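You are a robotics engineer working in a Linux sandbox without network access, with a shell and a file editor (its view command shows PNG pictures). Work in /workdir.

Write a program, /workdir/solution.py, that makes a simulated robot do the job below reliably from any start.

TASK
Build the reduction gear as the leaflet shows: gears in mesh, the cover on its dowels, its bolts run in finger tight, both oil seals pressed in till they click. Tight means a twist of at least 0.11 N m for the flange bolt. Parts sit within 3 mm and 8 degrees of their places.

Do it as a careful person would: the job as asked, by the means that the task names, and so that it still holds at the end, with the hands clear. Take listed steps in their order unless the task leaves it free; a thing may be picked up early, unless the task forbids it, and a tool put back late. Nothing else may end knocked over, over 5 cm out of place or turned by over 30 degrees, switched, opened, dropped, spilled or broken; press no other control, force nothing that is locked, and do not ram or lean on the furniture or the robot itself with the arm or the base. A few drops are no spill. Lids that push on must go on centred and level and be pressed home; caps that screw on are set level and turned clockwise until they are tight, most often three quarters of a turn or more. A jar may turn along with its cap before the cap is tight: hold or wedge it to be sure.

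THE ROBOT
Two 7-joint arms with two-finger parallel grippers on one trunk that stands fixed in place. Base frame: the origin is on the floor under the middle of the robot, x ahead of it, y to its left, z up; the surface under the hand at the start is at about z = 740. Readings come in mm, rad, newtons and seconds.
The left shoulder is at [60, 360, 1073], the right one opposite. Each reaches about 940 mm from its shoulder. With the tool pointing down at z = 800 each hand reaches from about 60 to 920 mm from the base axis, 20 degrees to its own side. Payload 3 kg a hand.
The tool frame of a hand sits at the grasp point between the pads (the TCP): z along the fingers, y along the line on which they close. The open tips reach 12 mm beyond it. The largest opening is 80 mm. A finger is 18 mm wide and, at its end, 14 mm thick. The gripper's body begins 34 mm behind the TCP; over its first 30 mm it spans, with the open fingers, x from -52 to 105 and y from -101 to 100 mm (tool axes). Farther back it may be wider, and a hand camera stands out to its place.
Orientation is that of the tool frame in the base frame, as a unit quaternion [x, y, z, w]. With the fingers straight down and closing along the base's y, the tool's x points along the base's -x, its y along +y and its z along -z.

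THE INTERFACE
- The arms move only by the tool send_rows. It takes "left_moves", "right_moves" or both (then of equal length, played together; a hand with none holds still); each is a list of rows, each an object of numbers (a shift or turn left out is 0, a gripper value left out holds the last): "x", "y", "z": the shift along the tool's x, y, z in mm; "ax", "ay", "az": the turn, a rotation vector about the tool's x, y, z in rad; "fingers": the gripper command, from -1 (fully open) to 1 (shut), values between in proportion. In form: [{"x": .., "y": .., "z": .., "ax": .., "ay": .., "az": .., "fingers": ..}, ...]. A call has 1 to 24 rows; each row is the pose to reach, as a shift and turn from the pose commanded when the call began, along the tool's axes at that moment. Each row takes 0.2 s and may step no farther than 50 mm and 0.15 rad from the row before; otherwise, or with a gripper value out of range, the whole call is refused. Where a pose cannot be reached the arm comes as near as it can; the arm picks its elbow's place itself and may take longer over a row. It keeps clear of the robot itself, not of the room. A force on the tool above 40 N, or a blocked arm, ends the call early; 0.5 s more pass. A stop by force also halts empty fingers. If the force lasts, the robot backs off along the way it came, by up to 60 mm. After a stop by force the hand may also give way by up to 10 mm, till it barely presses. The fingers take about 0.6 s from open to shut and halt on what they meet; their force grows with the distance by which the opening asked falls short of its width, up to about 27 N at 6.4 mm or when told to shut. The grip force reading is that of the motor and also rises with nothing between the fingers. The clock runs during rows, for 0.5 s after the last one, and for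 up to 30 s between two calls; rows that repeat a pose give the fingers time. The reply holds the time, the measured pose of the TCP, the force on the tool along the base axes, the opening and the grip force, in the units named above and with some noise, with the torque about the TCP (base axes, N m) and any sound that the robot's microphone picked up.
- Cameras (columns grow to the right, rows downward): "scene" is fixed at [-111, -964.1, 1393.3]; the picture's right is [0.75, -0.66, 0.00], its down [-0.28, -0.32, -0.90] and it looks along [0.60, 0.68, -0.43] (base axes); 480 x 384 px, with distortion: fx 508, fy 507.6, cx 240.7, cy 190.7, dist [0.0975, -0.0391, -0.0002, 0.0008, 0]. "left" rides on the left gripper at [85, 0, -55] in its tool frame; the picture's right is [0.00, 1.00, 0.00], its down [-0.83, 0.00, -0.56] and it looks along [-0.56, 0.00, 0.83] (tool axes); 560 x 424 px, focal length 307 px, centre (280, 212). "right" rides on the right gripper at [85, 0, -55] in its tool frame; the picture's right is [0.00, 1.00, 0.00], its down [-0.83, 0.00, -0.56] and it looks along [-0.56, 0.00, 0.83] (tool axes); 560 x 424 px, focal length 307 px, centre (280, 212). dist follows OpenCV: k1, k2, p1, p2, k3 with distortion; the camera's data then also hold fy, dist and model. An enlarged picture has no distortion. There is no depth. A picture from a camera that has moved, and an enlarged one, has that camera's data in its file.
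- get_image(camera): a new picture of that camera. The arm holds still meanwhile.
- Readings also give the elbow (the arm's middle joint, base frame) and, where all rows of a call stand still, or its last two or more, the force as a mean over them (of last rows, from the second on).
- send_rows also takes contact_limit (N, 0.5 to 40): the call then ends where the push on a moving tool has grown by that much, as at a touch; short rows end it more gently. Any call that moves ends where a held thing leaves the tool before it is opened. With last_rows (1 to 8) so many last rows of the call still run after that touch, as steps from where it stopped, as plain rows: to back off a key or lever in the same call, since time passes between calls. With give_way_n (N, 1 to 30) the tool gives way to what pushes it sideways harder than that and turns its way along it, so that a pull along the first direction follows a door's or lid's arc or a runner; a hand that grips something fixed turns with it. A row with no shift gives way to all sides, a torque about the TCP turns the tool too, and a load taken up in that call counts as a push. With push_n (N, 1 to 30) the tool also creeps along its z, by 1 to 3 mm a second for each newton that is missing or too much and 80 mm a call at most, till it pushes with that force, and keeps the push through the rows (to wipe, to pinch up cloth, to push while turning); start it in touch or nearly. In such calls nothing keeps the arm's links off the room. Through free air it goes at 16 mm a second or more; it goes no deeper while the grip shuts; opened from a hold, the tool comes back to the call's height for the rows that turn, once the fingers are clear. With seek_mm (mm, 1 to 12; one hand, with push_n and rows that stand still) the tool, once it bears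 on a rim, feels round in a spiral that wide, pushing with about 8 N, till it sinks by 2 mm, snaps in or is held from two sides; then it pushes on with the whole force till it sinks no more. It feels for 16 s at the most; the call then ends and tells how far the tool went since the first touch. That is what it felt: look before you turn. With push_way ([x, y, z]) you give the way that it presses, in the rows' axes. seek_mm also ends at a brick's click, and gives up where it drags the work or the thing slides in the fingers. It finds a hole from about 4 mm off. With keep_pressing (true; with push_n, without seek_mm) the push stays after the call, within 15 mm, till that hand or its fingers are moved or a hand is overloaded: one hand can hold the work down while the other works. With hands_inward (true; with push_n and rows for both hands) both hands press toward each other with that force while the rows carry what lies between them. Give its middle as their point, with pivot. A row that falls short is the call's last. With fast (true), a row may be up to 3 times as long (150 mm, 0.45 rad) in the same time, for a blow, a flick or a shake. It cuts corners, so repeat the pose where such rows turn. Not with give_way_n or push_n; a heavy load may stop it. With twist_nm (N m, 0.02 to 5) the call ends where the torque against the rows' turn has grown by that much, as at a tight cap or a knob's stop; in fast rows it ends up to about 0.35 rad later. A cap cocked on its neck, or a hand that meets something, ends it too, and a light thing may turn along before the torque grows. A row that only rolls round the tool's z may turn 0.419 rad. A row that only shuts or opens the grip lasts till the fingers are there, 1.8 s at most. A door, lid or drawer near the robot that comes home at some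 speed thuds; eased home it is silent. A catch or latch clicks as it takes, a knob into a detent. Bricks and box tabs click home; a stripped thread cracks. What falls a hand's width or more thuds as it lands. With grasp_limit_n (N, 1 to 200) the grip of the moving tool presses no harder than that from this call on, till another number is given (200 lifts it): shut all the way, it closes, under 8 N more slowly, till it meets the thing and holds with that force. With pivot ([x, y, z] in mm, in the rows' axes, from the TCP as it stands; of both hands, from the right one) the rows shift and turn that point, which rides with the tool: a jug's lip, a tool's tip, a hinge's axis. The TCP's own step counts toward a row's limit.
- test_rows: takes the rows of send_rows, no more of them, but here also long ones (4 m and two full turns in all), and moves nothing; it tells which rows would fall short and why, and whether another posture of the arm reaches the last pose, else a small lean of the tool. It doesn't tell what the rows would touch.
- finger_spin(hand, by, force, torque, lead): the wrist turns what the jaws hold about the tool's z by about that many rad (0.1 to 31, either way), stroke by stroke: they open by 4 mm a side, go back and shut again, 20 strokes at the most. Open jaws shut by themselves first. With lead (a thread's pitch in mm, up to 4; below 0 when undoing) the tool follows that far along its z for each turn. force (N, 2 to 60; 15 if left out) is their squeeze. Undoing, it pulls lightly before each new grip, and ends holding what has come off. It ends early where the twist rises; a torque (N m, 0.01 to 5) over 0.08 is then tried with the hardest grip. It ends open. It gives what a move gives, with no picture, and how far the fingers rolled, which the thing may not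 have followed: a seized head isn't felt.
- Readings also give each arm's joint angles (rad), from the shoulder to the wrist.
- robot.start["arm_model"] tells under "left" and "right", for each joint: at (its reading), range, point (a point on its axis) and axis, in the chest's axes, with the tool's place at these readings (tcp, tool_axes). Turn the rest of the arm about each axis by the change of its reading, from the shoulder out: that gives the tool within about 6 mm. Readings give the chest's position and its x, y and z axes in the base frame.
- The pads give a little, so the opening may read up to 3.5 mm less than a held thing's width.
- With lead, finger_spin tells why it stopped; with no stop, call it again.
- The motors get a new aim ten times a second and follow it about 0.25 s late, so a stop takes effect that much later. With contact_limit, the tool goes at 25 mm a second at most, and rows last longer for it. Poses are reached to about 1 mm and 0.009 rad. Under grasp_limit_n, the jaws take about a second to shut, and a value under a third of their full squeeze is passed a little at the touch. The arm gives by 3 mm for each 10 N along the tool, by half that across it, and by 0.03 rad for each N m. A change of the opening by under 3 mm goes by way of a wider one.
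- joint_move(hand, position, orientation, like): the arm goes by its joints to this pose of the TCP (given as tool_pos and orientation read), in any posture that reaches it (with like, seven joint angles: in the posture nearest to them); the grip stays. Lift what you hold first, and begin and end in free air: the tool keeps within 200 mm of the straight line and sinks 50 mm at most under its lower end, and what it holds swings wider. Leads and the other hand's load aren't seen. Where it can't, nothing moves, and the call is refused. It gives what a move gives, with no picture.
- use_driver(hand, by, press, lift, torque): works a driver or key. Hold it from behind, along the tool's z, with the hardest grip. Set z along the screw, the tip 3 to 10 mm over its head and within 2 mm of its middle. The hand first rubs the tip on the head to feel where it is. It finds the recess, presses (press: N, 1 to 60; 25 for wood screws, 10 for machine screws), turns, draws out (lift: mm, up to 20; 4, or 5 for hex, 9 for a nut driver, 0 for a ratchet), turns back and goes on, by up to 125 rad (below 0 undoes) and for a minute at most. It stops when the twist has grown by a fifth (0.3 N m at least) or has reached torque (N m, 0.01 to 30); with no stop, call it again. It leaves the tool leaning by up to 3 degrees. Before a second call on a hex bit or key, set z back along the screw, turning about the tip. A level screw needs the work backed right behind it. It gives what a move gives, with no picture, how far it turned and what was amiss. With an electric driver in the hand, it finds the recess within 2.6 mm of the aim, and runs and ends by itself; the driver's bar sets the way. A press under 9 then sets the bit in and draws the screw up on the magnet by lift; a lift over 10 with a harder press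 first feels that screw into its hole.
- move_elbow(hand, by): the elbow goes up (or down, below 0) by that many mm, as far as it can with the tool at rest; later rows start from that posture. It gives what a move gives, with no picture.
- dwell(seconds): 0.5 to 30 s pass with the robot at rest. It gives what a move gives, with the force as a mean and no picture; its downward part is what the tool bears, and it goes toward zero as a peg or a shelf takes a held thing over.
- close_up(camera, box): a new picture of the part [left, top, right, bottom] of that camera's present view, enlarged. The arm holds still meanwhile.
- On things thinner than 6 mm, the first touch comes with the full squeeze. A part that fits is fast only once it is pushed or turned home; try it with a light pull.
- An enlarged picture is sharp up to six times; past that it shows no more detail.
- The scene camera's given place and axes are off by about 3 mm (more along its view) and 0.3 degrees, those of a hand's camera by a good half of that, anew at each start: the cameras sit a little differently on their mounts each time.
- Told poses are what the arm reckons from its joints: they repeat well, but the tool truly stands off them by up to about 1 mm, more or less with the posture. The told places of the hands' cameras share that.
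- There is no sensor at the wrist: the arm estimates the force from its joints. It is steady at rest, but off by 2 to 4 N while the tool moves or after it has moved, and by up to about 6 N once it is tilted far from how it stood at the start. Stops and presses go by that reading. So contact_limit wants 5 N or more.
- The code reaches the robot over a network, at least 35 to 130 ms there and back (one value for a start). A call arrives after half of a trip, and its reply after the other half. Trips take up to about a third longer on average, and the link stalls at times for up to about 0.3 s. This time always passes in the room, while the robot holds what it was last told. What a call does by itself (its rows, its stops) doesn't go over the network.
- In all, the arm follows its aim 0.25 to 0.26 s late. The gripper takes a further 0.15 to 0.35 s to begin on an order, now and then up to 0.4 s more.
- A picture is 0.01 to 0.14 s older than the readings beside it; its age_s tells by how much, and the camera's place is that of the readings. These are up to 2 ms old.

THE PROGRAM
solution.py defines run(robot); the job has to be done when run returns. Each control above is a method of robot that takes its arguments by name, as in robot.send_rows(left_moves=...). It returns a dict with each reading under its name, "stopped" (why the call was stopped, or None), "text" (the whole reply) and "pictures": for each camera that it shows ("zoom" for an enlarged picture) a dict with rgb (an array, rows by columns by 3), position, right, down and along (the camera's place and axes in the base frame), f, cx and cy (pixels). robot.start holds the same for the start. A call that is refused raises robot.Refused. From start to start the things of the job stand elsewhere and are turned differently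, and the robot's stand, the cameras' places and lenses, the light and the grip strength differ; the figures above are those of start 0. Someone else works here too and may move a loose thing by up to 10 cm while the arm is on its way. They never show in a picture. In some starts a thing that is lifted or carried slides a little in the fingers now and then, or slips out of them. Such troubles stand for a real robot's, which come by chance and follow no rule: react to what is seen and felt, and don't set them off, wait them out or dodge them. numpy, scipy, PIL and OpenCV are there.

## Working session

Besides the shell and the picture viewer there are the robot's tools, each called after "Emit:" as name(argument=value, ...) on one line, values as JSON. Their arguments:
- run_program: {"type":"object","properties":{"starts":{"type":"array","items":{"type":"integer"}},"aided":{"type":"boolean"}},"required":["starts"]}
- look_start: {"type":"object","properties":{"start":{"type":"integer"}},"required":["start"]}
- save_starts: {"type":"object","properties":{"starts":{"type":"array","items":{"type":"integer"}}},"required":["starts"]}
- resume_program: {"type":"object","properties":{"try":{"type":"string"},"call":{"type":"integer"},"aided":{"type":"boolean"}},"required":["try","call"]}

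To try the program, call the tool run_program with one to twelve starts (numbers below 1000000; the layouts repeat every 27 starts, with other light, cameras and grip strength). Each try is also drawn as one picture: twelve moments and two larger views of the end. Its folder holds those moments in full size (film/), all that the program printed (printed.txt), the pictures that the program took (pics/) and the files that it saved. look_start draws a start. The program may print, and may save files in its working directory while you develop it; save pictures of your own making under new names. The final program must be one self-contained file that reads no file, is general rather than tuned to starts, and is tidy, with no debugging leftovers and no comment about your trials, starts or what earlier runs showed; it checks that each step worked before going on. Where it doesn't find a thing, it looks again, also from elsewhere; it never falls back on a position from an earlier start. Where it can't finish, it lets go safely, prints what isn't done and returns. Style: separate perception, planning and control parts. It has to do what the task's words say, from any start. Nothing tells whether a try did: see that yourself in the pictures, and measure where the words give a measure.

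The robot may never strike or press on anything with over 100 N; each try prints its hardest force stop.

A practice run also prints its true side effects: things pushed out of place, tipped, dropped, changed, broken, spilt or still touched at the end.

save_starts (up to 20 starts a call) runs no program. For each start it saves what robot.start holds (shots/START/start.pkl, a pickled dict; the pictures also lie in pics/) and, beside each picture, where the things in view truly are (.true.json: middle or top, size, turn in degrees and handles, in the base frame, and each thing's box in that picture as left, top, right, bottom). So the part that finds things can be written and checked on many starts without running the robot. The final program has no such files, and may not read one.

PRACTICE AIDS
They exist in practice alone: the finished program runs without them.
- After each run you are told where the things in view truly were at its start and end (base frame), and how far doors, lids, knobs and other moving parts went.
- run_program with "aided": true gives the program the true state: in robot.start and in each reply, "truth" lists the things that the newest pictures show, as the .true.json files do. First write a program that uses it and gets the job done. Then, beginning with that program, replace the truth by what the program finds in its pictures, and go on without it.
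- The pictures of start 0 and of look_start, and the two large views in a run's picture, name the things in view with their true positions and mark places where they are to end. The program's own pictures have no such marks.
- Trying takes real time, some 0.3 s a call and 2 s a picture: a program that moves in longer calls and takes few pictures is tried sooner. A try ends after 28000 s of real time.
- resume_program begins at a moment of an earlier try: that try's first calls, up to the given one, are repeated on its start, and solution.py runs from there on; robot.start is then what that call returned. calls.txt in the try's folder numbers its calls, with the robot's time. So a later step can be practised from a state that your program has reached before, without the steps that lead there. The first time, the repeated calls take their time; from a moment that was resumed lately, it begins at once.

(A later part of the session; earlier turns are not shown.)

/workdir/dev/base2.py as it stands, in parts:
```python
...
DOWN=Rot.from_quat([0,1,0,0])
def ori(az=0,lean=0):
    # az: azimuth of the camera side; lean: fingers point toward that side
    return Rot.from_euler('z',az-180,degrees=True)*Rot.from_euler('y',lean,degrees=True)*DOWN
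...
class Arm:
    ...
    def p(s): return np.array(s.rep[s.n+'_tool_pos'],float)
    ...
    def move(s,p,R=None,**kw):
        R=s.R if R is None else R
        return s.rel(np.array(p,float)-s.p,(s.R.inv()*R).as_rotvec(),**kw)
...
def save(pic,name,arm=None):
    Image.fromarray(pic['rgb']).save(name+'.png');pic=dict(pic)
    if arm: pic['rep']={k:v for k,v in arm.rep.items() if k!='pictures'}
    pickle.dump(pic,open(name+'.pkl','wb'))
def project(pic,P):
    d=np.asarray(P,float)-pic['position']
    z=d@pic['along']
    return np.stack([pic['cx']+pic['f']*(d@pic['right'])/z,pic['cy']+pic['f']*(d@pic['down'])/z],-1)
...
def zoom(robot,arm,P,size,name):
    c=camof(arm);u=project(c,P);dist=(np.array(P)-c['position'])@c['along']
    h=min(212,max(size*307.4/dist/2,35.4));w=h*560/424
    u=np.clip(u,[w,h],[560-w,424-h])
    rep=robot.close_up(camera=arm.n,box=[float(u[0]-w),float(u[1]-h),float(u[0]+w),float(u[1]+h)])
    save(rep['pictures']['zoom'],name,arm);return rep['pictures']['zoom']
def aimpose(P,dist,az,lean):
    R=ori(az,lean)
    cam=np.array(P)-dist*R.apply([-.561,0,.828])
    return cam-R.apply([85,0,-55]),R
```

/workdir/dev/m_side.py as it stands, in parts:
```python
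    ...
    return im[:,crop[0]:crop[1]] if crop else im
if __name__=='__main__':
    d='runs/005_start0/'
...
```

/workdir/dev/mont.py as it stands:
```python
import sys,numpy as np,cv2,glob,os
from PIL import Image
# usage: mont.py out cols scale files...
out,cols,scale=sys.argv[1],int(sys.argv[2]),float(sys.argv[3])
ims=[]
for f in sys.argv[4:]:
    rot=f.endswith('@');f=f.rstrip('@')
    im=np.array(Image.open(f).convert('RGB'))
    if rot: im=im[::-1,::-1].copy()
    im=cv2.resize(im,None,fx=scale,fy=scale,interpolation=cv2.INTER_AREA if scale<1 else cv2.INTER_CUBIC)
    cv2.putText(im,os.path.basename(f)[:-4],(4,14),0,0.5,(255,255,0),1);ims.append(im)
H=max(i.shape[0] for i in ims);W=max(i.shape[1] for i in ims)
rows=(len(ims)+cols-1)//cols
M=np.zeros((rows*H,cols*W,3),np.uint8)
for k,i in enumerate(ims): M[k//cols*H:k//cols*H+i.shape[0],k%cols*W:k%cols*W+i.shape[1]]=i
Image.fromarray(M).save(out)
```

View /workdir/dev/a.png

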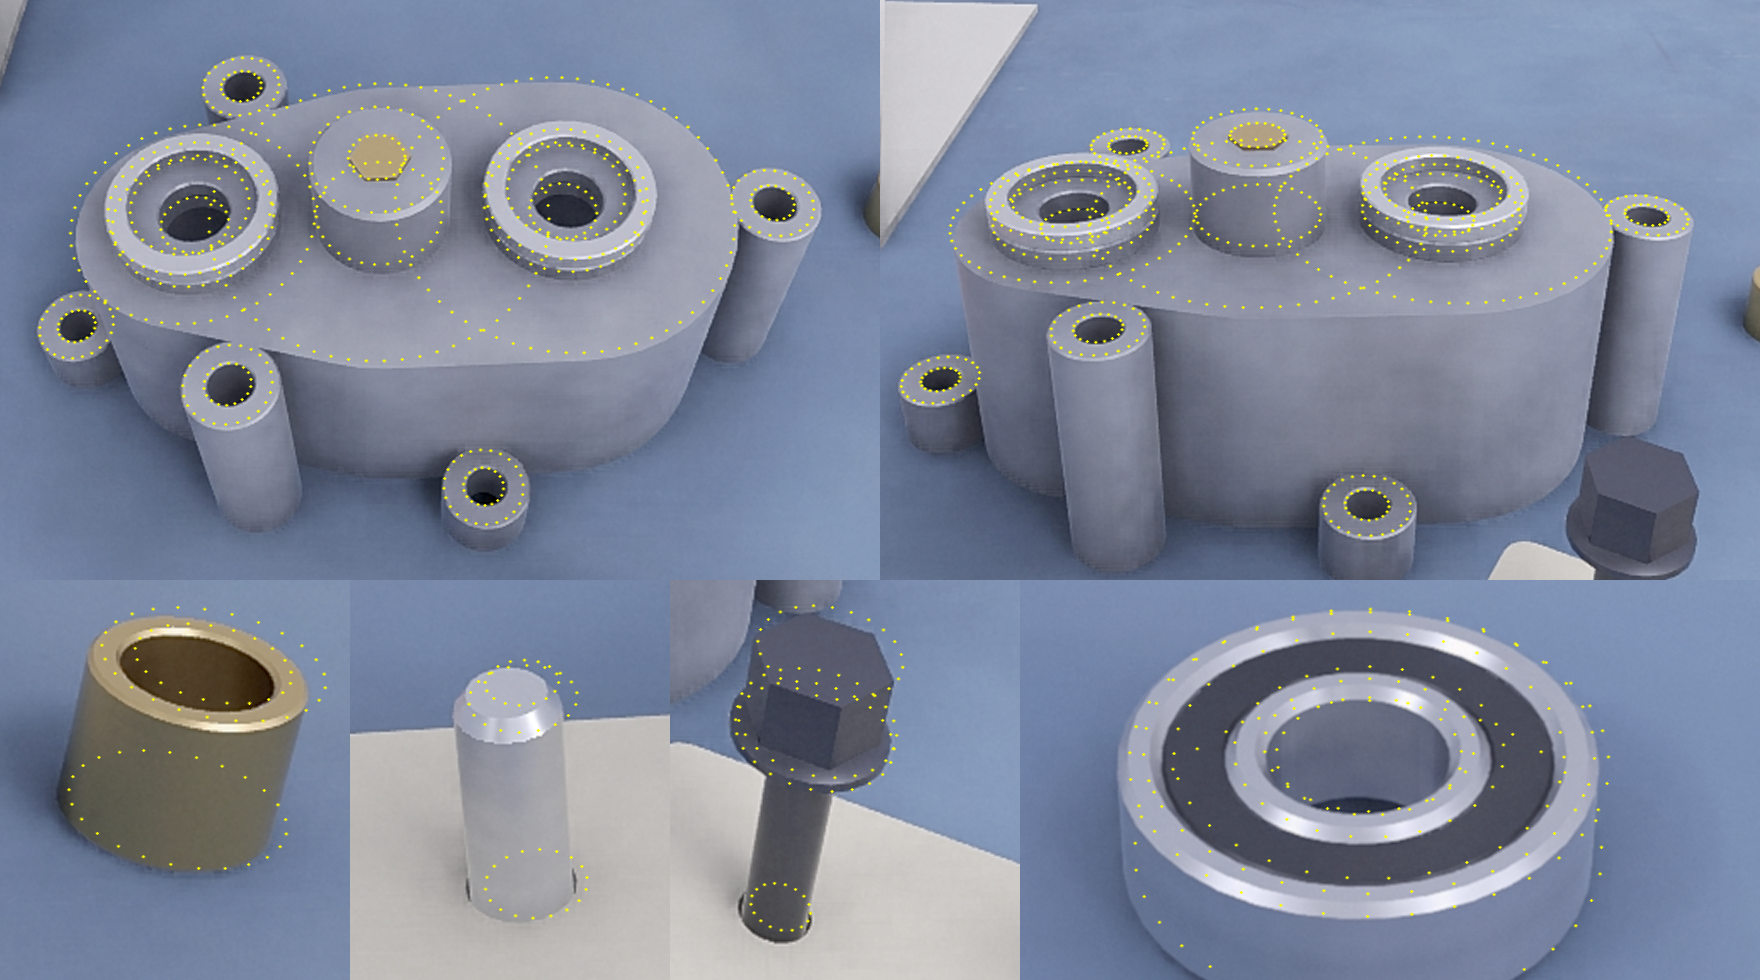

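```bash
cd /workdir && cat dev/base2.py > solution.py; cat >> solution.py <<'E'
import sys
def run(robot):
    try: print('can read', open('/workdir/dev/base2.py').read()[:10])
    except Exception as e: print('no read',e)
    import os;print(os.getcwd())
    sys.stdout=open('log.txt','w')
    R=Arm(robot,'right');L=Arm(robot,'left')
    T=robot.start['truth']
    def c(name,k=0):
        t=[t for t in T if t['name']==name][k];return np.array(t['centre']),max(t['size'])
    for A,sg,items in ((L,1,[('bear',c('shaft bearing',3)),('gear',c('large gear')),('long',c('long pinion shaft')),('out',c('output shaft')),('short',c('short pinion shaft'))]),
                       (R,-1,[('dowel',c('dowel pin')),('seal',(np.array([585,-245,745]),30)),('bolt',c('flange bolt')),('sleeve',c('spacer sleeve')),('cover',(np.array([830,-240,785]),135))])):
        for vi,(az,lean,dist) in enumerate([(180,25,210),(140,5,200),(60,5,200),(0,12,200),(0,32,210)]):
            if vi in (1,2,3): A.move([650,300*sg,950],ori(az*sg,lean))
            for name,(P,size) in items:
                if vi==0: p,Q=aimpose(P+[0,0,0],dist,az*sg,-lean+(8 if name in('bear','gear','dowel','seal') else 0))
                else: p,Q=aimpose(P,dist+(30 if name=='cover' else 0),az*sg,lean)
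                if vi==0:
                    Q=Rot.from_euler('y',-(20),degrees=True)*DOWN;p=P-230*Q.apply([-.561,0,.828])-Q.apply([85,0,-55])
                if p[2]<865 and vi: p=p+Q.apply([.561,0,-.828])*(865-p[2])/.85
                A.move([*A.p[:2],max(A.p[2],900)]);A.move([*p[:2],max(p[2],900)],Q);A.move(p,Q,hold=2)
                zoom(robot,A,P,size*(1.15 if vi<2 else 1.0) if size<60 or name=='cover' else size*(1 if vi<2 else .7),f'{name}_{vi}')
        A.move([550,350*sg,1000],ori(0,0))
E
```

```text
(no output)
```

Emit:
run_program(starts=[0], aided=true)

```text
start 0: the program ran to its end; ended at 215 s after 208 calls; force stops 0; side effects: none; picture: runs/009_start0/film.png
truly, at the start (base frame, mm): shaft bearing middle [620.0, 62.0, 745.0], turned -61.0 degrees; shaft bearing middle [682.0, 181.0, 745.0], turned -107.0 degrees; shaft bearing middle [765.0, 180.0, 745.0], turned -81.0 degrees; shaft bearing middle [700.0, 246.0, 745.0], turned -123.0 degrees; shaft bearing middle [587.0, 311.0, 745.0], turned -123.0 degrees; shaft bearing middle [625.0, 213.0, 745.0], turned -109.0 degrees; long pinion shaft middle [826.0, 296.0, 788.0], turned -86.0 degrees; short pinion shaft middle [835.0, 173.0, 771.0], turned -86.0 degrees; output shaft middle [830.0, 235.0, 788.0], turned -86.0 degrees; large gear middle [680.0, 426.0, 747.0], turned -55.0 degrees; large gear middle [858.0, 432.0, 747.0], turned -112.0 degrees; spacer sleeve middle [868.0, -373.0, 747.0], turned -71.0 degrees; gear cover middle [828.0, -247.0, 776.0], turned -88.0 degrees; dowel pin middle [683.0, -183.0, 758.0], turned -85.0 degrees; dowel pin middle [687.0, -226.0, 758.0], turned -85.0 degrees; flange bolt middle [729.0, -294.0, 779.0], turned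 -119.0 degrees
truly, at the end (base frame, mm): shaft bearing middle [620.0, 62.0, 745.0], turned -61.0 degrees; shaft bearing middle [682.0, 181.0, 745.0], turned -107.0 degrees; shaft bearing middle [765.0, 180.0, 745.0], turned -81.0 degrees; shaft bearing middle [700.0, 246.0, 745.0], turned -123.0 degrees; shaft bearing middle [587.0, 311.0, 745.0], turned -123.0 degrees; shaft bearing middle [625.0, 213.0, 745.0], turned -109.0 degrees; long pinion shaft middle [826.0, 296.0, 788.0], turned -86.0 degrees; short pinion shaft middle [835.0, 173.0, 771.0], turned -86.0 degrees; output shaft middle [830.0, 235.0, 788.0], turned -86.0 degrees; large gear middle [680.0, 426.0, 747.0], turned -55.0 degrees; large gear middle [858.0, 432.0, 747.0], turned -112.0 degrees; spacer sleeve middle [868.0, -373.0, 747.0], turned -71.0 degrees; gear cover middle [828.0, -247.0, 776.0], turned -88.0 degrees; dowel pin middle [683.0, -183.0, 758.0], turned -85.0 degrees; dowel pin middle [687.0, -226.0, 758.0], turned -85.0 degrees; flange bolt middle [729.0, -294.0, 779.0], turned -119.0 degrees
can read import num
/workdir/runs/009_start0
```

```bash
cd /workdir; d=$(ls -d runs/* | tail -1); cd $d; cut -c1-260 log.txt | head; python3 ../../dev/mont.py ../../dev/b.png 10 0.34 {bear,gear,long,out,short,dowel,seal,bolt,sleeve,cover}_?.png
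```

```text
! t 165.1 p [ 875.9 -389.   899.7] F [-1.  -0.2 -1. ] T [-0.08, 0.01, 0.01] gap 80.0 gf 0.1 None ['right hand out of reach, approached as far as the arm can: row 4 (row 4: the arm is stretched; short by 4.0 mm and 0.0 rad)']
! t 167.8 p [ 876.  -390.8  888.9] F [-1.3  0.6 -0.8] T [-0.04, -0.14, 0.04] gap 80.0 gf 0.0 None ['right hand out of reach, approached as far as the arm can: row 1 (row 1: the arm is stretched; short by 12.0 mm and 0.0 rad)']
```

View /workdir/dev/b.png

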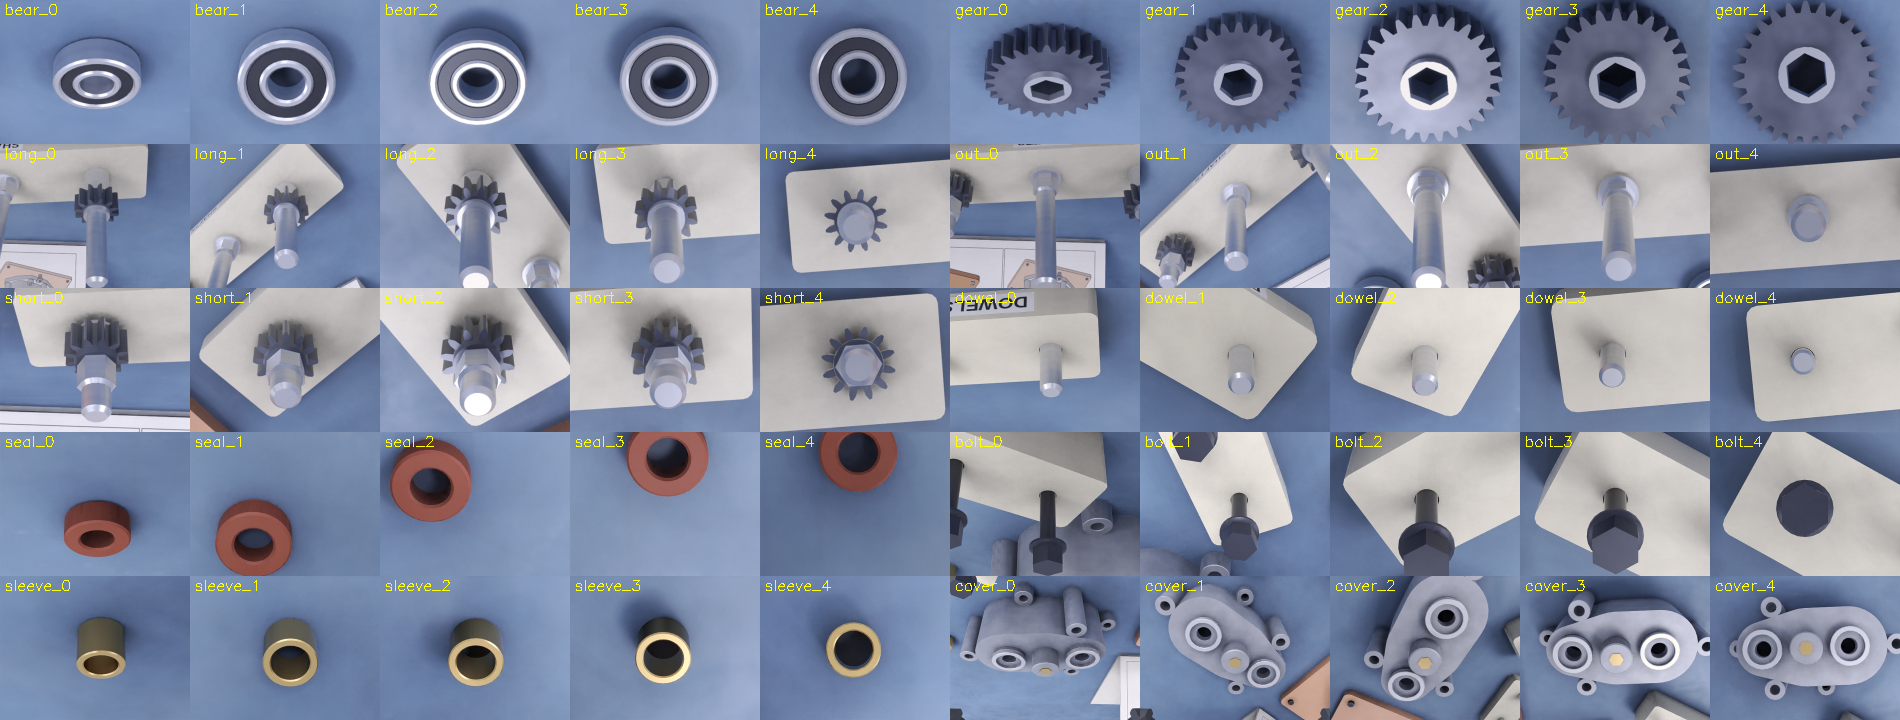

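```bash
cd /workdir && mkdir -p src && cat > src/a_head.py <<'E'
"""Builds the two-stage reduction gear of the leaflet with two arms.

The file has five parts: geometry, the shapes of the parts, perception, planning, control,
and the job that uses them. Lengths are in mm, angles in degrees unless a name says rad.
A pose is a 4x4 matrix; a part's own frame sits in the middle of its foot, with z up its axis.
"""
from dataclasses import dataclass, field

import cv2
import numpy as np
from scipy.optimize import least_squares
from scipy.spatial.transform import Rotation, Slerp

# ======================================================================================
# Geometry
# ======================================================================================

UP = np.array([0.0, 0.0, 1.0])


def pose(position=(0, 0, 0), rotation=None):
    result = np.eye(4)
    result[:3, 3] = position
    if rotation is not None:
        result[:3, :3] = rotation
    return result


def turn(vector_rad):
    return Rotation.from_rotvec(vector_rad).as_matrix()


def turn_of(rotation):
    return Rotation.from_matrix(rotation).as_rotvec()


def about_z(angle):
    return turn(UP * np.radians(angle))


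def upright(position, yaw=0.0):
    return pose(position, about_z(yaw))


def inverse(frame):
    return pose(-frame[:3, :3].T @ frame[:3, 3], frame[:3, :3].T)


def apply(frame, points):
    return np.asarray(points, float) @ frame[:3, :3].T + frame[:3, 3]


def shifted(frame, by):
    return pose(frame[:3, 3] + by, frame[:3, :3])


def turned(frame, rotation, pivot):
    """The frame after a rotation, given in the outer axes, about the point pivot."""
    return pose(pivot + rotation @ (frame[:3, 3] - pivot), rotation @ frame[:3, :3])


def unit(vectors):
    vectors = np.asarray(vectors, float)
    return vectors / np.maximum(np.linalg.norm(vectors, axis=-1, keepdims=True), 1e-12)


def wrap(angle, period=360.0):
    return (angle + period / 2) % period - period / 2


def heading(vector):
    return float(np.degrees(np.arctan2(vector[1], vector[0])))


def yaw_of(frame):
    return heading(frame[:3, 0])


def tilt_of(frame):
    return float(np.degrees(np.arccos(np.clip(frame[2, 2], -1, 1))))


def level(angle):
    return np.array([np.cos(np.radians(angle)), np.sin(np.radians(angle)), 0.0])


def swing(start, end):
    """The shortest rotation that takes the direction start to the direction end."""
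    axis = np.cross(unit(start), unit(end))
    return turn(unit(axis) * np.arctan2(np.linalg.norm(axis), unit(start) @ unit(end)))


def apart(a, b):
    """The level distance of two points."""
    return float(np.hypot(a[0] - b[0], a[1] - b[1]))


def span(reach, step):
    count = int(round(reach / step))
    return np.arange(-count, count + 1) * step


E
cat > src/b_shapes.py <<'E'
# ======================================================================================
# Shapes
# ======================================================================================

EDGE_STEP = 1.0
SKIN = 0.2


class Region:
    """A flat region with holes that answers which points lie well inside it."""

    CELL = 0.1

    def __init__(self, outline, holes=()):
        self.low = np.min(outline, axis=0) - 1.0
        size = np.ceil((np.max(outline, axis=0) + 1.0 - self.low) / self.CELL).astype(int)
        mask = np.zeros(size[::-1], np.uint8)
        for polygon, value in [(outline, 1)] + [(hole, 0) for hole in holes]:
            cv2.fillPoly(mask, [np.round((polygon - self.low) / self.CELL).astype(np.int32)], value)
        self.mask = cv2.distanceTransform(mask, cv2.DIST_L2, 3) * self.CELL > SKIN + self.CELL

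    def holds(self, u, v):
        column = np.clip((u - self.low[0]) / self.CELL + 0.5, 0, self.mask.shape[1] - 1)
        row = np.clip((v - self.low[1]) / self.CELL + 0.5, 0, self.mask.shape[0] - 1)
        return self.mask[row.astype(int), column.astype(int)]


def line_edge(start, end, step=EDGE_STEP):
    start, end = np.asarray(start, float), np.asarray(end, float)
    count = max(1, int(round(np.linalg.norm(end - start) / step)))
    shares = (np.arange(count)[:, None] + 0.5) / count
    return np.hstack([start + shares * (end - start), np.tile(unit(end - start), (count, 1))])


def ring_edge(at, radius, height):
    count = max(24, int(2 * np.pi * radius / EDGE_STEP))
    angle = (np.arange(count) + 0.5) * 2 * np.pi / count
    cos, sin = np.cos(angle), np.sin(angle)
    return np.stack([at[0] + radius * cos, at[1] + radius * sin, np.full(count, height),
                     -sin, cos, np.zeros(count)], axis=1)


class Lathe:
    """A turned solid. Its profile lists (radius, height) up the outside and down the bore;
    a corner with a third entry of 0 shows no edge."""

    def __init__(self, profile, at=(0.0, 0.0)):
        self.at = np.array(at, float)
        self.profile = np.array([corner[:2] for corner in profile], float)
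        self.marked = [len(corner) == 2 and corner[0] > 0 for corner in profile]
        section = self.profile.copy()
        section[section[:, 0] == 0, 0] = -1.0
        self.region = Region(section)
        radius, heights = self.profile[:, 0].max(), self.profile[:, 1]
        self.bounds = np.array([[*(self.at - radius), heights.min()],
                                [*(self.at + radius), heights.max()]])

    def holds(self, points):
        radius = np.hypot(points[..., 0] - self.at[0], points[..., 1] - self.at[1])
        return self.region.holds(radius, points[..., 2])

    def edges(self, eye):
        found = [ring_edge(self.at, *corner)
                 for corner, marked in zip(self.profile, self.marked) if marked]
        toward = eye[:2] - self.at
        for (r0, z0), (r1, z1) in zip(self.profile[:-1], self.profile[1:]):
            if r0 == r1 and z1 - z0 > 2 and 0 < r0 < 0.8 * np.linalg.norm(toward):
                spread = np.degrees(np.arccos(r0 / np.linalg.norm(toward)))
                for side in (-spread, spread):
                    x, y = self.at + r0 * level(heading(toward) + side)[:2]
                    found.append(line_edge((x, y, z0), (x, y, z1)))
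        return found


class Prism:
    """An upright solid with a polygon for its outline, and perhaps one for a bore."""

    def __init__(self, outline, low, high, bore=None, rims=None, posts=True):
        polygons = [outline] + ([] if bore is None else [bore])
        self.region = Region(outline, polygons[1:])
        self.bounds = np.array([[*outline.min(axis=0), low], [*outline.max(axis=0), high]])
        self.lines = []
        for polygon in polygons:
            for a, b in zip(polygon, np.roll(polygon, -1, axis=0)):
                self.lines += [line_edge((*a, z), (*b, z))
                               for z in ((low, high) if rims is None else rims)]
                if posts:
                    self.lines.append(line_edge((*a, low), (*a, high), EDGE_STEP / 2))

    def holds(self, points):
        low, high = self.bounds[:, 2]
        return ((points[..., 2] > low + SKIN) & (points[..., 2] < high - SKIN)
                & self.region.holds(points[..., 0], points[..., 1]))

    def edges(self, eye):
        return self.lines


class Shape:
    """A part made of solids. period is the turn about its axis after which it looks the same
    (0 for a round part)."""

    def __init__(self, name, solids, period=0.0):
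        self.name, self.solids, self.period = name, solids, period
        bounds = np.array([solid.bounds for solid in solids])
        self.low, self.high = bounds[:, 0].min(axis=0), bounds[:, 1].max(axis=0)
        self.height = self.high[2]
        self.radius = np.abs(bounds[:, :, :2]).max()

    def hides(self, points, eye):
        """Which of the points it hides from the eye; all is in its own frame."""
        rays = unit(eye - points)
        safe = np.where(np.abs(rays) < 1e-9, 1e-9, rays)
        hidden = np.zeros(len(points), bool)
        for solid in self.solids:
            walls = (solid.bounds[:, None, :] - points) / safe
            enter = np.maximum(walls.min(axis=0).max(axis=1), 0.0)
            leave = walls.max(axis=0).min(axis=1)
            crossing = np.flatnonzero((leave > enter) & ~hidden)
            if len(crossing):
                length = (leave - enter)[crossing, None]
                shares = np.linspace(0, 1, int(np.clip(length.max() / 0.3, 8, 80))) ** 1.5
                along = enter[crossing, None] + length * shares
                samples = points[crossing, None] + along[..., None] * rays[crossing, None]
                hidden[crossing] = solid.holds(samples).any(axis=1)
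        return hidden

    def edges(self, eye):
        """Points and directions of the edges that show from the eye."""
        edges = np.vstack([edge for solid in self.solids for edge in solid.edges(eye)])
        edges = edges[~self.hides(edges[:, :3], eye)]
        return edges[:, :3], edges[:, 3:]


def hexagon(across_flats, first_corner=30.0):
    radius = across_flats / np.sqrt(3)
    return np.array([radius * level(first_corner + 60 * k)[:2] for k in range(6)])


def cogs(count, flank):
    """The outline of a gear with a tooth on the x axis; flank lists (radius, half thickness)."""
    tooth = [(r, -w) for r, w in flank] + [(r, w) for r, w in flank[::-1]]
    return np.array([r * level(360 * k / count + np.degrees(w / r))[:2]
                     for k in range(count) for r, w in tooth])


def rounded_box(half_x, half_y, radius):
    return np.array([np.sign(level(corner + 45)[:2]) * (half_x - radius, half_y - radius)
                     + radius * level(corner + step)[:2]
                     for corner in (0, 90, 180, 270) for step in (0, 30, 60, 90)])


def hull_of_discs(discs):
    points = np.vstack([ring_edge(at, radius, 0)[::3, :2] for at, radius in discs])
    return cv2.convexHull(points.astype(np.float32))[:, 0].astype(float)


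E
cat > src/c_parts.py <<'E'
# Places on the housing's base, seen from its middle pocket, with z = 0 on its face.
AXES = {"input": (0.0, 38.3), "middle": (0.0, 0.0), "output": (0.0, -38.3)}
DOWEL_HOLES = {"left": (0.0, 71.5), "near": (-44.0, -20.0)}
BOLT_HOLES = {"right": (0.0, -82.3), "near": (-37.5, 30.0), "far": (37.5, 30.0)}
GEAR_TEETH, PINION_TEETH = 26, 12

GEAR_OUTLINE = cogs(GEAR_TEETH, [(23.5, 1.75), (26.0, 1.3), (27.8, 0.5)])
PINION_OUTLINE = cogs(PINION_TEETH, [(9.5, 1.3), (12.0, 1.3), (13.8, 0.45)])

BASE = Shape("base", [Lathe([(r + 0.5, -3, 0), (r + 1.5, -1, 0), (r + 0.5, 0, 0), (r, 0), (r, -3, 0)], at)
                      for places, r in ((AXES, 16.1), (DOWEL_HOLES, 4.05), (BOLT_HOLES, 4.05))
                      for at in places.values()], 360)
BEARING = Shape("bearing", [Lathe([(15, 0, 0), (16, 1), (16, 9), (15, 10), (13, 9.7), (9, 9.7), (7.1, 10), (6.15, 9), (6.15, 1), (7, 0, 0)])])
GEAR = Shape("gear", [Prism(GEAR_OUTLINE, 0, 12, rims=[12], posts=False),
                      Prism(hull_of_discs([((0, 0), 10.7)]), 12, 15, hexagon(13.7), rims=[15], posts=False)], 180)
SLEEVE = Shape("sleeve", [Lathe([(9, 0.3), (9, 14.6), (8.6, 15, 0), (6.7, 15, 0), (6.3, 14.6), (6.3, 0.3)])])
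SEAL = Shape("seal", [Lathe([(11.3, 0, 0), (12, 1), (12, 8.3), (11.3, 9, 0), (6.8, 9, 0), (6.2, 8.4), (6.2, 0.6)])])
DOWEL = Shape("dowel", [Lathe([(0, 0), (2.7, 0, 0), (4, 1.5), (4, 26.5), (2.7, 28), (0, 28)])])
BOLT = Shape("bolt", [Lathe([(0, 0), (3, 0, 0), (3.7, 1), (3.7, 60, 0), (8.5, 60), (8.5, 61.5), (0, 61.5)]),
                      Prism(hexagon(13), 61.5, 70)], 60)
OUTPUT_SHAFT = Shape("output shaft", [
    Lathe([(0, 0), (4.5, 0, 0), (6, 1.5), (6, 10, 0), (10, 10), (10, 12), (6, 12, 0), (6, 24), (6, 86.5), (4.5, 88), (0, 88)]),
    Prism(hexagon(13.4), 12, 22.5, rims=[12])], 60)
SHORT_PINION = Shape("short pinion shaft", [
    Lathe([(0, 0), (4.5, 0, 0), (6, 1.5), (6, 10, 0), (8, 10, 0), (8, 24, 0), (10, 24, 0), (10, 27), (6, 27, 0), (6, 41), (6, 51.5), (4.5, 53), (0, 53)]),
    Prism(PINION_OUTLINE, 12, 24, posts=False), Prism(hexagon(13.4), 27, 39, rims=[27])], 60)
LONG_PINION = Shape("long pinion shaft", [
    Lathe([(0, 0), (4.5, 0, 0), (6, 1.5), (6, 10, 0), (8.3, 10), (8.3, 42), (6, 42, 0), (6, 86.5), (4.5, 88), (0, 88)]),
    Prism(PINION_OUTLINE, 27, 39, posts=False)], 30)
COVER = Shape("cover", [
    Prism(hull_of_discs([(AXES["input"], 24.5), (AXES["middle"], 35), (AXES["output"], 35)]), 0, 52, rims=[52], posts=False),
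    Lathe([(0, 52), (13, 52, 0), (13, 71.5), (0, 71.5)]),
    *[Lathe([(16.5, 52, 0), (16.5, 58), (12.3, 58.5), (12.3, 54, 0), (7, 54), (7, 52, 0)], AXES[axis]) for axis in ("input", "output")],
    *[Lathe([(8.7, 0, 0), (8.7, 51.7), (4.5, 52), (4.5, 0, 0)], at) for at in BOLT_HOLES.values()],
    *[Lathe([(8.7, 0, 0), (8.7, 12.5), (4.3, 13), (4.3, 0, 0)], at) for at in DOWEL_HOLES.values()]], 360)


E
cat > src/d_vision.py <<'E'
# ======================================================================================
# Perception: pictures and edge fitting
# ======================================================================================

_SIN, _COS = np.sin(np.radians(34.0)), np.cos(np.radians(34.0))
CAMERA_MOUNT = pose((85, 0, -55), np.array([[0, -_COS, -_SIN], [1, 0, 0], [0, -_SIN, _COS]]))
PICTURE_SIZE = np.array([560.0, 424.0])
PICTURE_FOCAL = 307.4
EDGE_CONTRAST = 2.0
DIRECTIONS = 8


def sample(image, pixels):
    pixels = np.asarray(pixels, np.float32)
    flat = pixels.reshape(-1, pixels.shape[-2], 2)
    values = cv2.remap(image, flat, None, cv2.INTER_LINEAR, borderValue=0)
    return values.reshape(pixels.shape[:-1] + image.shape[2:])


def saturate(squared_slope, contrast=EDGE_CONTRAST):
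    return squared_slope / (squared_slope + contrast ** 2)


class View:
    """One picture of a hand camera, with the poses of the camera and the tool."""

    def __init__(self, picture, correction=np.eye(4), gap=80.0):
        axes = np.array([picture["right"], picture["down"], picture["along"]], float).T
        self.told = pose(picture["position"], Rotation.from_matrix(axes).as_matrix())
        self.tool = self.told @ inverse(CAMERA_MOUNT)
        self.camera = self.told @ correction
        self.gap = gap
        self.rgb = np.asarray(picture["rgb"])
        self.focal = float(picture["f"])
        self.centre = np.array([picture["cx"], picture["cy"]]) - 0.5
        self.size = np.array(self.rgb.shape[1::-1])
        self._slopes, self._maps = {}, {}

    @property
    def eye(self):
        return self.camera[:3, 3]

    def project(self, points):
        local = (points - self.eye) @ self.camera[:3, :3]
        return self.centre + self.focal * local[..., :2] / np.maximum(local[..., 2:], 1.0)

    def on_plane(self, pixels, height):
        flat = (np.asarray(pixels, float) - self.centre) / self.focal
        rays = np.concatenate([flat, np.ones_like(flat[..., :1])], axis=-1) @ self.camera[:3, :3].T
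        return self.eye + rays * (height - self.eye[2]) / rays[..., 2:]

    def scale(self, point):
        """Pixels per mm at the point."""
        return self.focal / max((point - self.eye) @ self.camera[:3, 2], 1.0)

    def contains(self, pixels, border=4):
        return np.all((pixels > border) & (pixels < self.size - 1 - border), axis=-1)

    def normals(self, points, directions):
        along = unit(self.project(points + 0.1 * directions) - self.project(points))
        return np.stack([along[..., 1], -along[..., 0]], axis=-1)

    def slopes(self, blur=1.1):
        """The structure tensor (xx, xy, yy) of the picture, with its dark tones lifted."""
        if blur not in self._slopes:
            tones = (255 * (self.rgb / 255.0) ** 0.7).astype(np.float32)
            smooth = cv2.GaussianBlur(tones, (0, 0), blur)
            dx, dy = (cv2.Sobel(smooth, cv2.CV_32F, *order, scale=0.125) for order in ((1, 0), (0, 1)))
            self._slopes[blur] = np.stack([(a * b).mean(axis=2) for a, b in ((dx, dx), (dx, dy), (dy, dy))], axis=-1)
        return self._slopes[blur]

    def edge_maps(self, slack):
        """For each direction of an edge's normal, how surely one lies within slack pixels."""
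        if slack not in self._maps:
            xx, xy, yy = np.moveaxis(self.slopes(), -1, 0)
            maps = []
            for angle in np.arange(DIRECTIONS) * np.pi / DIRECTIONS:
                cos, sin = np.float32(np.cos(angle)), np.float32(np.sin(angle))
                across = np.maximum(xx * cos * cos + 2 * xy * cos * sin + yy * sin * sin, 0)
                sureness = saturate(across) * (across / (xx + yy + 1e-6)) ** 4
                if slack:
                    disc = cv2.getStructuringElement(cv2.MORPH_ELLIPSE, (2 * slack + 1,) * 2)
                    sureness = cv2.GaussianBlur(cv2.dilate(sureness, disc), (0, 0), 0.5 * slack + 0.3)
                maps.append(np.pad(sureness[1:-1, 1:-1], 1))
            self._maps[slack] = np.array(maps)
        return self._maps[slack]

    def nearest_edges(self, pixels, normals, reach):
        """For each pixel, how far along its normal the likeliest edge lies, and how sure it is."""
        offsets = span(reach + 0.5, 0.5)
        tensor = sample(self.slopes(), pixels[:, None] + offsets[:, None] * normals[:, None])
        xx, xy, yy = np.moveaxis(tensor, -1, 0)
        nx, ny = normals[:, :1], normals[:, 1:]
        across = np.maximum(xx * nx * nx + 2 * xy * nx * ny + yy * ny * ny, 0)
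        sureness = (saturate(across) * (across / (xx + yy + 1e-6)) ** 3)[:, 1:-1]
        slope = np.sqrt(across)
        sureness *= (slope[:, 1:-1] >= slope[:, :-2]) & (slope[:, 1:-1] > slope[:, 2:])
        merit = sureness * slope[:, 1:-1] ** 0.3 * np.exp(-(offsets[1:-1] / reach) ** 2)
        rows, best = np.arange(len(pixels)), merit.argmax(axis=1)
        weights = slope[rows[:, None], np.clip(best[:, None] + np.arange(-1, 4), 0, len(offsets) - 1)]
        weights = weights - weights.min(axis=1, keepdims=True) + 1e-9
        fine = (weights @ np.arange(-2, 3)) / weights.sum(axis=1)
        return offsets[best + 1] + 0.5 * fine, sureness[rows, best]


def finger_shadow(view, points):
    """Which of the points the fingers hide from the camera."""
    to_tool = inverse(view.tool)
    local, eye = apply(to_tool, points), apply(to_tool, view.eye)
    rays = np.where(np.abs(eye - local) < 1e-9, 1e-9, eye - local)
    hidden = np.zeros(len(points), bool)
    for half_x, inner, outer, back, front in ((9.5, -0.5, 15, -7, 12.5), (11, 6, 21, -16, -6), (12, 7, 27, -34, -15)):
        for side in (-1, 1):
            box = np.array([[-half_x, side * (view.gap / 2 + inner), back],
                            [half_x, side * (view.gap / 2 + outer), front]])
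            walls = (box[:, None, :] - local) / rays
            enter, leave = walls.min(axis=0).max(axis=1), walls.max(axis=0).min(axis=1)
            hidden |= leave > np.maximum(enter, 0)
    return hidden


def visible_edges(view, shape, frame, others=()):
    """The edges of the shape at that pose which show in the view, in the shape's frame."""
    points, directions = shape.edges(apply(inverse(frame), view.eye))
    outer = apply(frame, points)
    sight = unit(outer - view.eye)
    shown = view.contains(view.project(outer)) & ~finger_shadow(view, outer)
    shown &= np.abs(np.sum(sight * (directions @ frame[:3, :3].T), axis=1)) < 0.98
    for other, place in others:
        to_other = inverse(place)
        shown[shown] = ~other.hides(apply(to_other, outer[shown]), apply(to_other, view.eye))
    return points[shown], directions[shown]


def edge_scores(view, points, directions, frames, slack):
    """For each of the poses, the mean sureness that the edges lie where it puts them."""
    pick = np.unique(np.linspace(0, len(points) - 1, 250).astype(int))
    points, directions, maps = points[pick], directions[pick], view.edge_maps(slack)
    scores = []
    for chunk in np.array_split(frames, len(frames) // 1000 + 1):
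        rotations = chunk[:, :3, :3].transpose(0, 2, 1)
        outer = points @ rotations + chunk[:, None, :3, 3]
        pixels = np.clip(view.project(outer) + 0.5, 0, view.size - 1).astype(int)
        normals = view.normals(outer, directions @ rotations)
        bins = np.round(np.arctan2(normals[..., 1], normals[..., 0]) * DIRECTIONS / np.pi)
        scores.append(maps[bins.astype(int) % DIRECTIONS, pixels[..., 1], pixels[..., 0]].mean(axis=1))
    return np.concatenate(scores)


@dataclass
class Fit:
    """A pose of a shape, and the share of its edges that the pictures bear out."""
    frame: np.ndarray
    score: float


@dataclass
class Belief:
    """What is known of a pose beforehand: the spread of the shift of the point pivot (mm) and
    of the turn about it (degrees), along the columns of axes."""
    frame: np.ndarray
    shift: tuple
    twist: tuple
    pivot: np.ndarray = field(default_factory=lambda: np.zeros(3))
    axes: np.ndarray = field(default_factory=lambda: np.eye(3))


def refine(views, shape, frame, belief, others=(), reaches=(6, 4, 3, 2, 2, 2)):
    """Moves the pose till the shape's edges lie on those of the pictures."""
    spread = np.concatenate([belief.shift, np.radians(belief.twist)])
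    whiten = np.kron(np.eye(2), belief.axes.T) / spread[:, None]
    edges, score = [], 0.0
    for index, reach in enumerate(reaches):
        if index in (0, 3):
            edges = [visible_edges(view, shape, frame, others) for view in views]
        pivot = apply(frame, belief.pivot)
        drift = np.concatenate([pivot - apply(belief.frame, belief.pivot),
                                turn_of(frame[:3, :3] @ belief.frame[:3, :3].T)])
        normal, pull = whiten.T @ whiten, -whiten.T @ whiten @ drift
        support = []
        for view, (points, directions) in zip(views, edges):
            if len(points) < 12:
                continue
            outer = apply(frame, points)
            pixels = view.project(outer)
            normals = view.normals(outer, directions @ frame[:3, :3].T)
            offsets, sureness = view.nearest_edges(pixels, normals, reach)
            lever = np.stack([np.sum((view.project(outer + 0.01 * axis) - pixels) * normals, axis=1)
                              for axis in np.eye(3)], axis=1) / 0.01
            rows = np.hstack([lever, np.cross(outer - pivot, lever)])
            weights = sureness / (1 + (offsets / (0.5 * reach)) ** 2) * min(1.0, 100 / len(points))
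            normal += rows.T @ (rows * weights[:, None])
            pull += rows.T @ (offsets * weights)
            support.append(sureness * np.exp(-(offsets / 2.0) ** 2))
        if not support:
            return Fit(frame, 0.0)
        step = np.linalg.solve(normal, pull)
        frame = shifted(turned(frame, turn(step[3:]), pivot), step[:3])
        score = float(np.concatenate(support).mean())
    return Fit(frame, score)


def best_fit(views, shape, frames, step, belief, others=(), tries=3):
    """Scores the poses, which lie about step mm apart, and refines the best few of them."""
    frames = np.asarray(frames)
    scores = np.zeros(len(frames))
    for view in views:
        points, directions = visible_edges(view, shape, belief.frame, others)
        if len(points) >= 12:
            slack = int(0.4 * step * view.scale(apply(belief.frame, belief.pivot)))
            scores += edge_scores(view, points, directions, frames, slack)
    marks = np.array([[0, 0, 0, 1], [0, 0, shape.height, 1], [shape.radius * bool(shape.period), 0, 0, 1]]).T
    places = (frames @ marks)[:, :3]
    fits = []
    while len(fits) < tries and scores.max() > 0:
        best = scores.argmax()
        fits.append(refine(views, shape, frames[best], belief, others))
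        scores[np.linalg.norm(places - places[best], axis=1).max(axis=1) < 2.5 * step] = 0
    return max(fits, key=lambda fit: fit.score, default=Fit(belief.frame, 0.0))


def level_poses(frame, reach, step, yaws=(0.0,)):
    """Poses round the given one, shifted on a level grid and turned about its axis."""
    shifts = np.array([(x, y, 0) for x in span(reach, step) for y in span(reach, step)
                       if np.hypot(x, y) <= reach + step / 2])
    frames = np.repeat([frame @ upright((0, 0, 0), yaw) for yaw in yaws], len(shifts), axis=0)
    frames[:, :3, 3] += np.tile(shifts, (len(yaws), 1))
    return frames


E
cat > dev/lib.py <<'E'
import sys,glob,pickle,json,os
_src=''.join(open(f).read() for f in sorted(glob.glob('/workdir/src/[a-y]_*.py')))
exec(compile(_src,'all','exec'))
from PIL import Image
np.set_printoptions(precision=2,suppress=True,linewidth=170)
def corr(dl):
    dl=np.array(dl,float);return pose(dl[:3],turn(-dl[3:]/1000))
ML=corr([-0.91,-1.57,0.8,-0.11,-0.92,3.06]);MR=corr([-1.01,-0.2,-0.12,-0.43,-1.48,3.71])
def loadpic(f):
    if f.endswith('.pkl'): return pickle.load(open(f,'rb'))
    d=json.load(open(f[:-4]+'.json'));d['rgb']=np.array(Image.open(f).convert('RGB'));return d
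def overlay(view,shape,frame,others=(),sc=1.0,crop=False,text=None):
    im=np.clip(255*(view.rgb/255.)**.8,0,255).astype(np.uint8)
    im=cv2.resize(im,None,fx=sc,fy=sc,interpolation=cv2.INTER_CUBIC)
    P,D=visible_edges(view,shape,frame,others)
    if len(P):
        o=apply(frame,P);u=view.project(o);off,su=view.nearest_edges(u,view.normals(o,D@frame[:3,:3].T),2)
        u=(u+.5)*sc-.5
        for p,s in zip(u,su*np.exp(-(off/2)**2)): cv2.circle(im,tuple(int(a) for a in np.round(p*16)),12,(0,255,0) if s>.4 else (255,0,0),-1,cv2.LINE_AA,4)
        if crop:
            a=np.maximum(u.min(0)-20,0).astype(int);b=(u.max(0)+20).astype(int);im=im[a[1]:b[1],a[0]:b[0]].copy()
    if text: cv2.putText(im,text,(3,13),0,0.45,(255,255,0),1)
    return im
def sheet(ims,out,W=1900):
    rows=[[]];w=0
    for i in ims:
        if w+i.shape[1]>W and rows[-1]: rows.append([]);w=0
        rows[-1].append(i);w+=i.shape[1]
    H=[max(i.shape[0] for i in r) for r in rows];M=np.zeros((sum(H),max(sum(i.shape[1] for i in r) for r in rows),3),np.uint8);y=0
    for r,h in zip(rows,H):
        x=0
        for i in r: M[y:y+i.shape[0],x:x+i.shape[1]]=i;x+=i.shape[1]
        y+=h
    Image.fromarray(M).save(out)
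E
cat > dev/t_fit.py <<'E'
from lib import *
import time
items={'bear':(BEARING,ML,(700,246,740),0),'gear':(GEAR,ML,(680,426,740),-55),'long':(LONG_PINION,ML,(826,296,744),4),'out':(OUTPUT_SHAFT,ML,(830,235,744),4),'short':(SHORT_PINION,ML,(835,173,744),4),
'dowel':(DOWEL,MR,(683,-183,744),0),'seal':(SEAL,MR,(595,-241,740),0),'bolt':(BOLT,MR,(729,-294,744),0),'sleeve':(SLEEVE,MR,(868,-373,740),0),'cover':(COVER,MR,(830,-240,740),2.7)}
if __name__=='__main__':
  ims=[]
  for k in sys.argv[1:]:
    S,M,p,yaw=items[k]
    vs=[View(loadpic(f'/workdir/runs/009_start0/{k}_{i}.pkl'),M) for i in range(5)]
    F=upright(p,yaw);t=time.time()
    yaws=[0] if not S.period else (span(2,1) if k=='cover' else np.arange(0,S.period,2.))
    f=best_fit(vs,S,level_poses(F,1.5 if k!='seal' else 6,.5,yaws),.5,Belief(F,(3,3,1),(.3,.3,1000)))
    print(k,f.frame[:3,3],round(yaw_of(f.frame),2),round(tilt_of(f.frame),2),f.score,time.time()-t)
    for i in (0,2,3):
        g=refine([vs[i]],S,f.frame,Belief(f.frame,(.3,.3,.2),(.1,.1,1)))
        ims.append(overlay(vs[i],S,g.frame,sc=1.3,crop=True,text=f'{g.score:.2f}'))
  sheet(ims,'/workdir/dev/a.png')
E
cd dev && python3 t_fit.py bear gear long out short
```

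```text
bear [699.5  245.75 740.24] 67.14 0.02 0.43854346105161324 0.47641420364379883
gear [680.15 426.28 740.24] 28.59 0.05 0.6548510608997449 1.3022708892822266
long [824.71 296.42 744.99] 19.5 0.46 0.4861250377017936 0.6065361499786377
out [829.76 234.7  744.37] 5.26 0.2 0.40336023755709705 0.6473274230957031
short [834.27 172.45 744.24] 19.89 0.5 0.26054375348975367 0.7896089553833008
```

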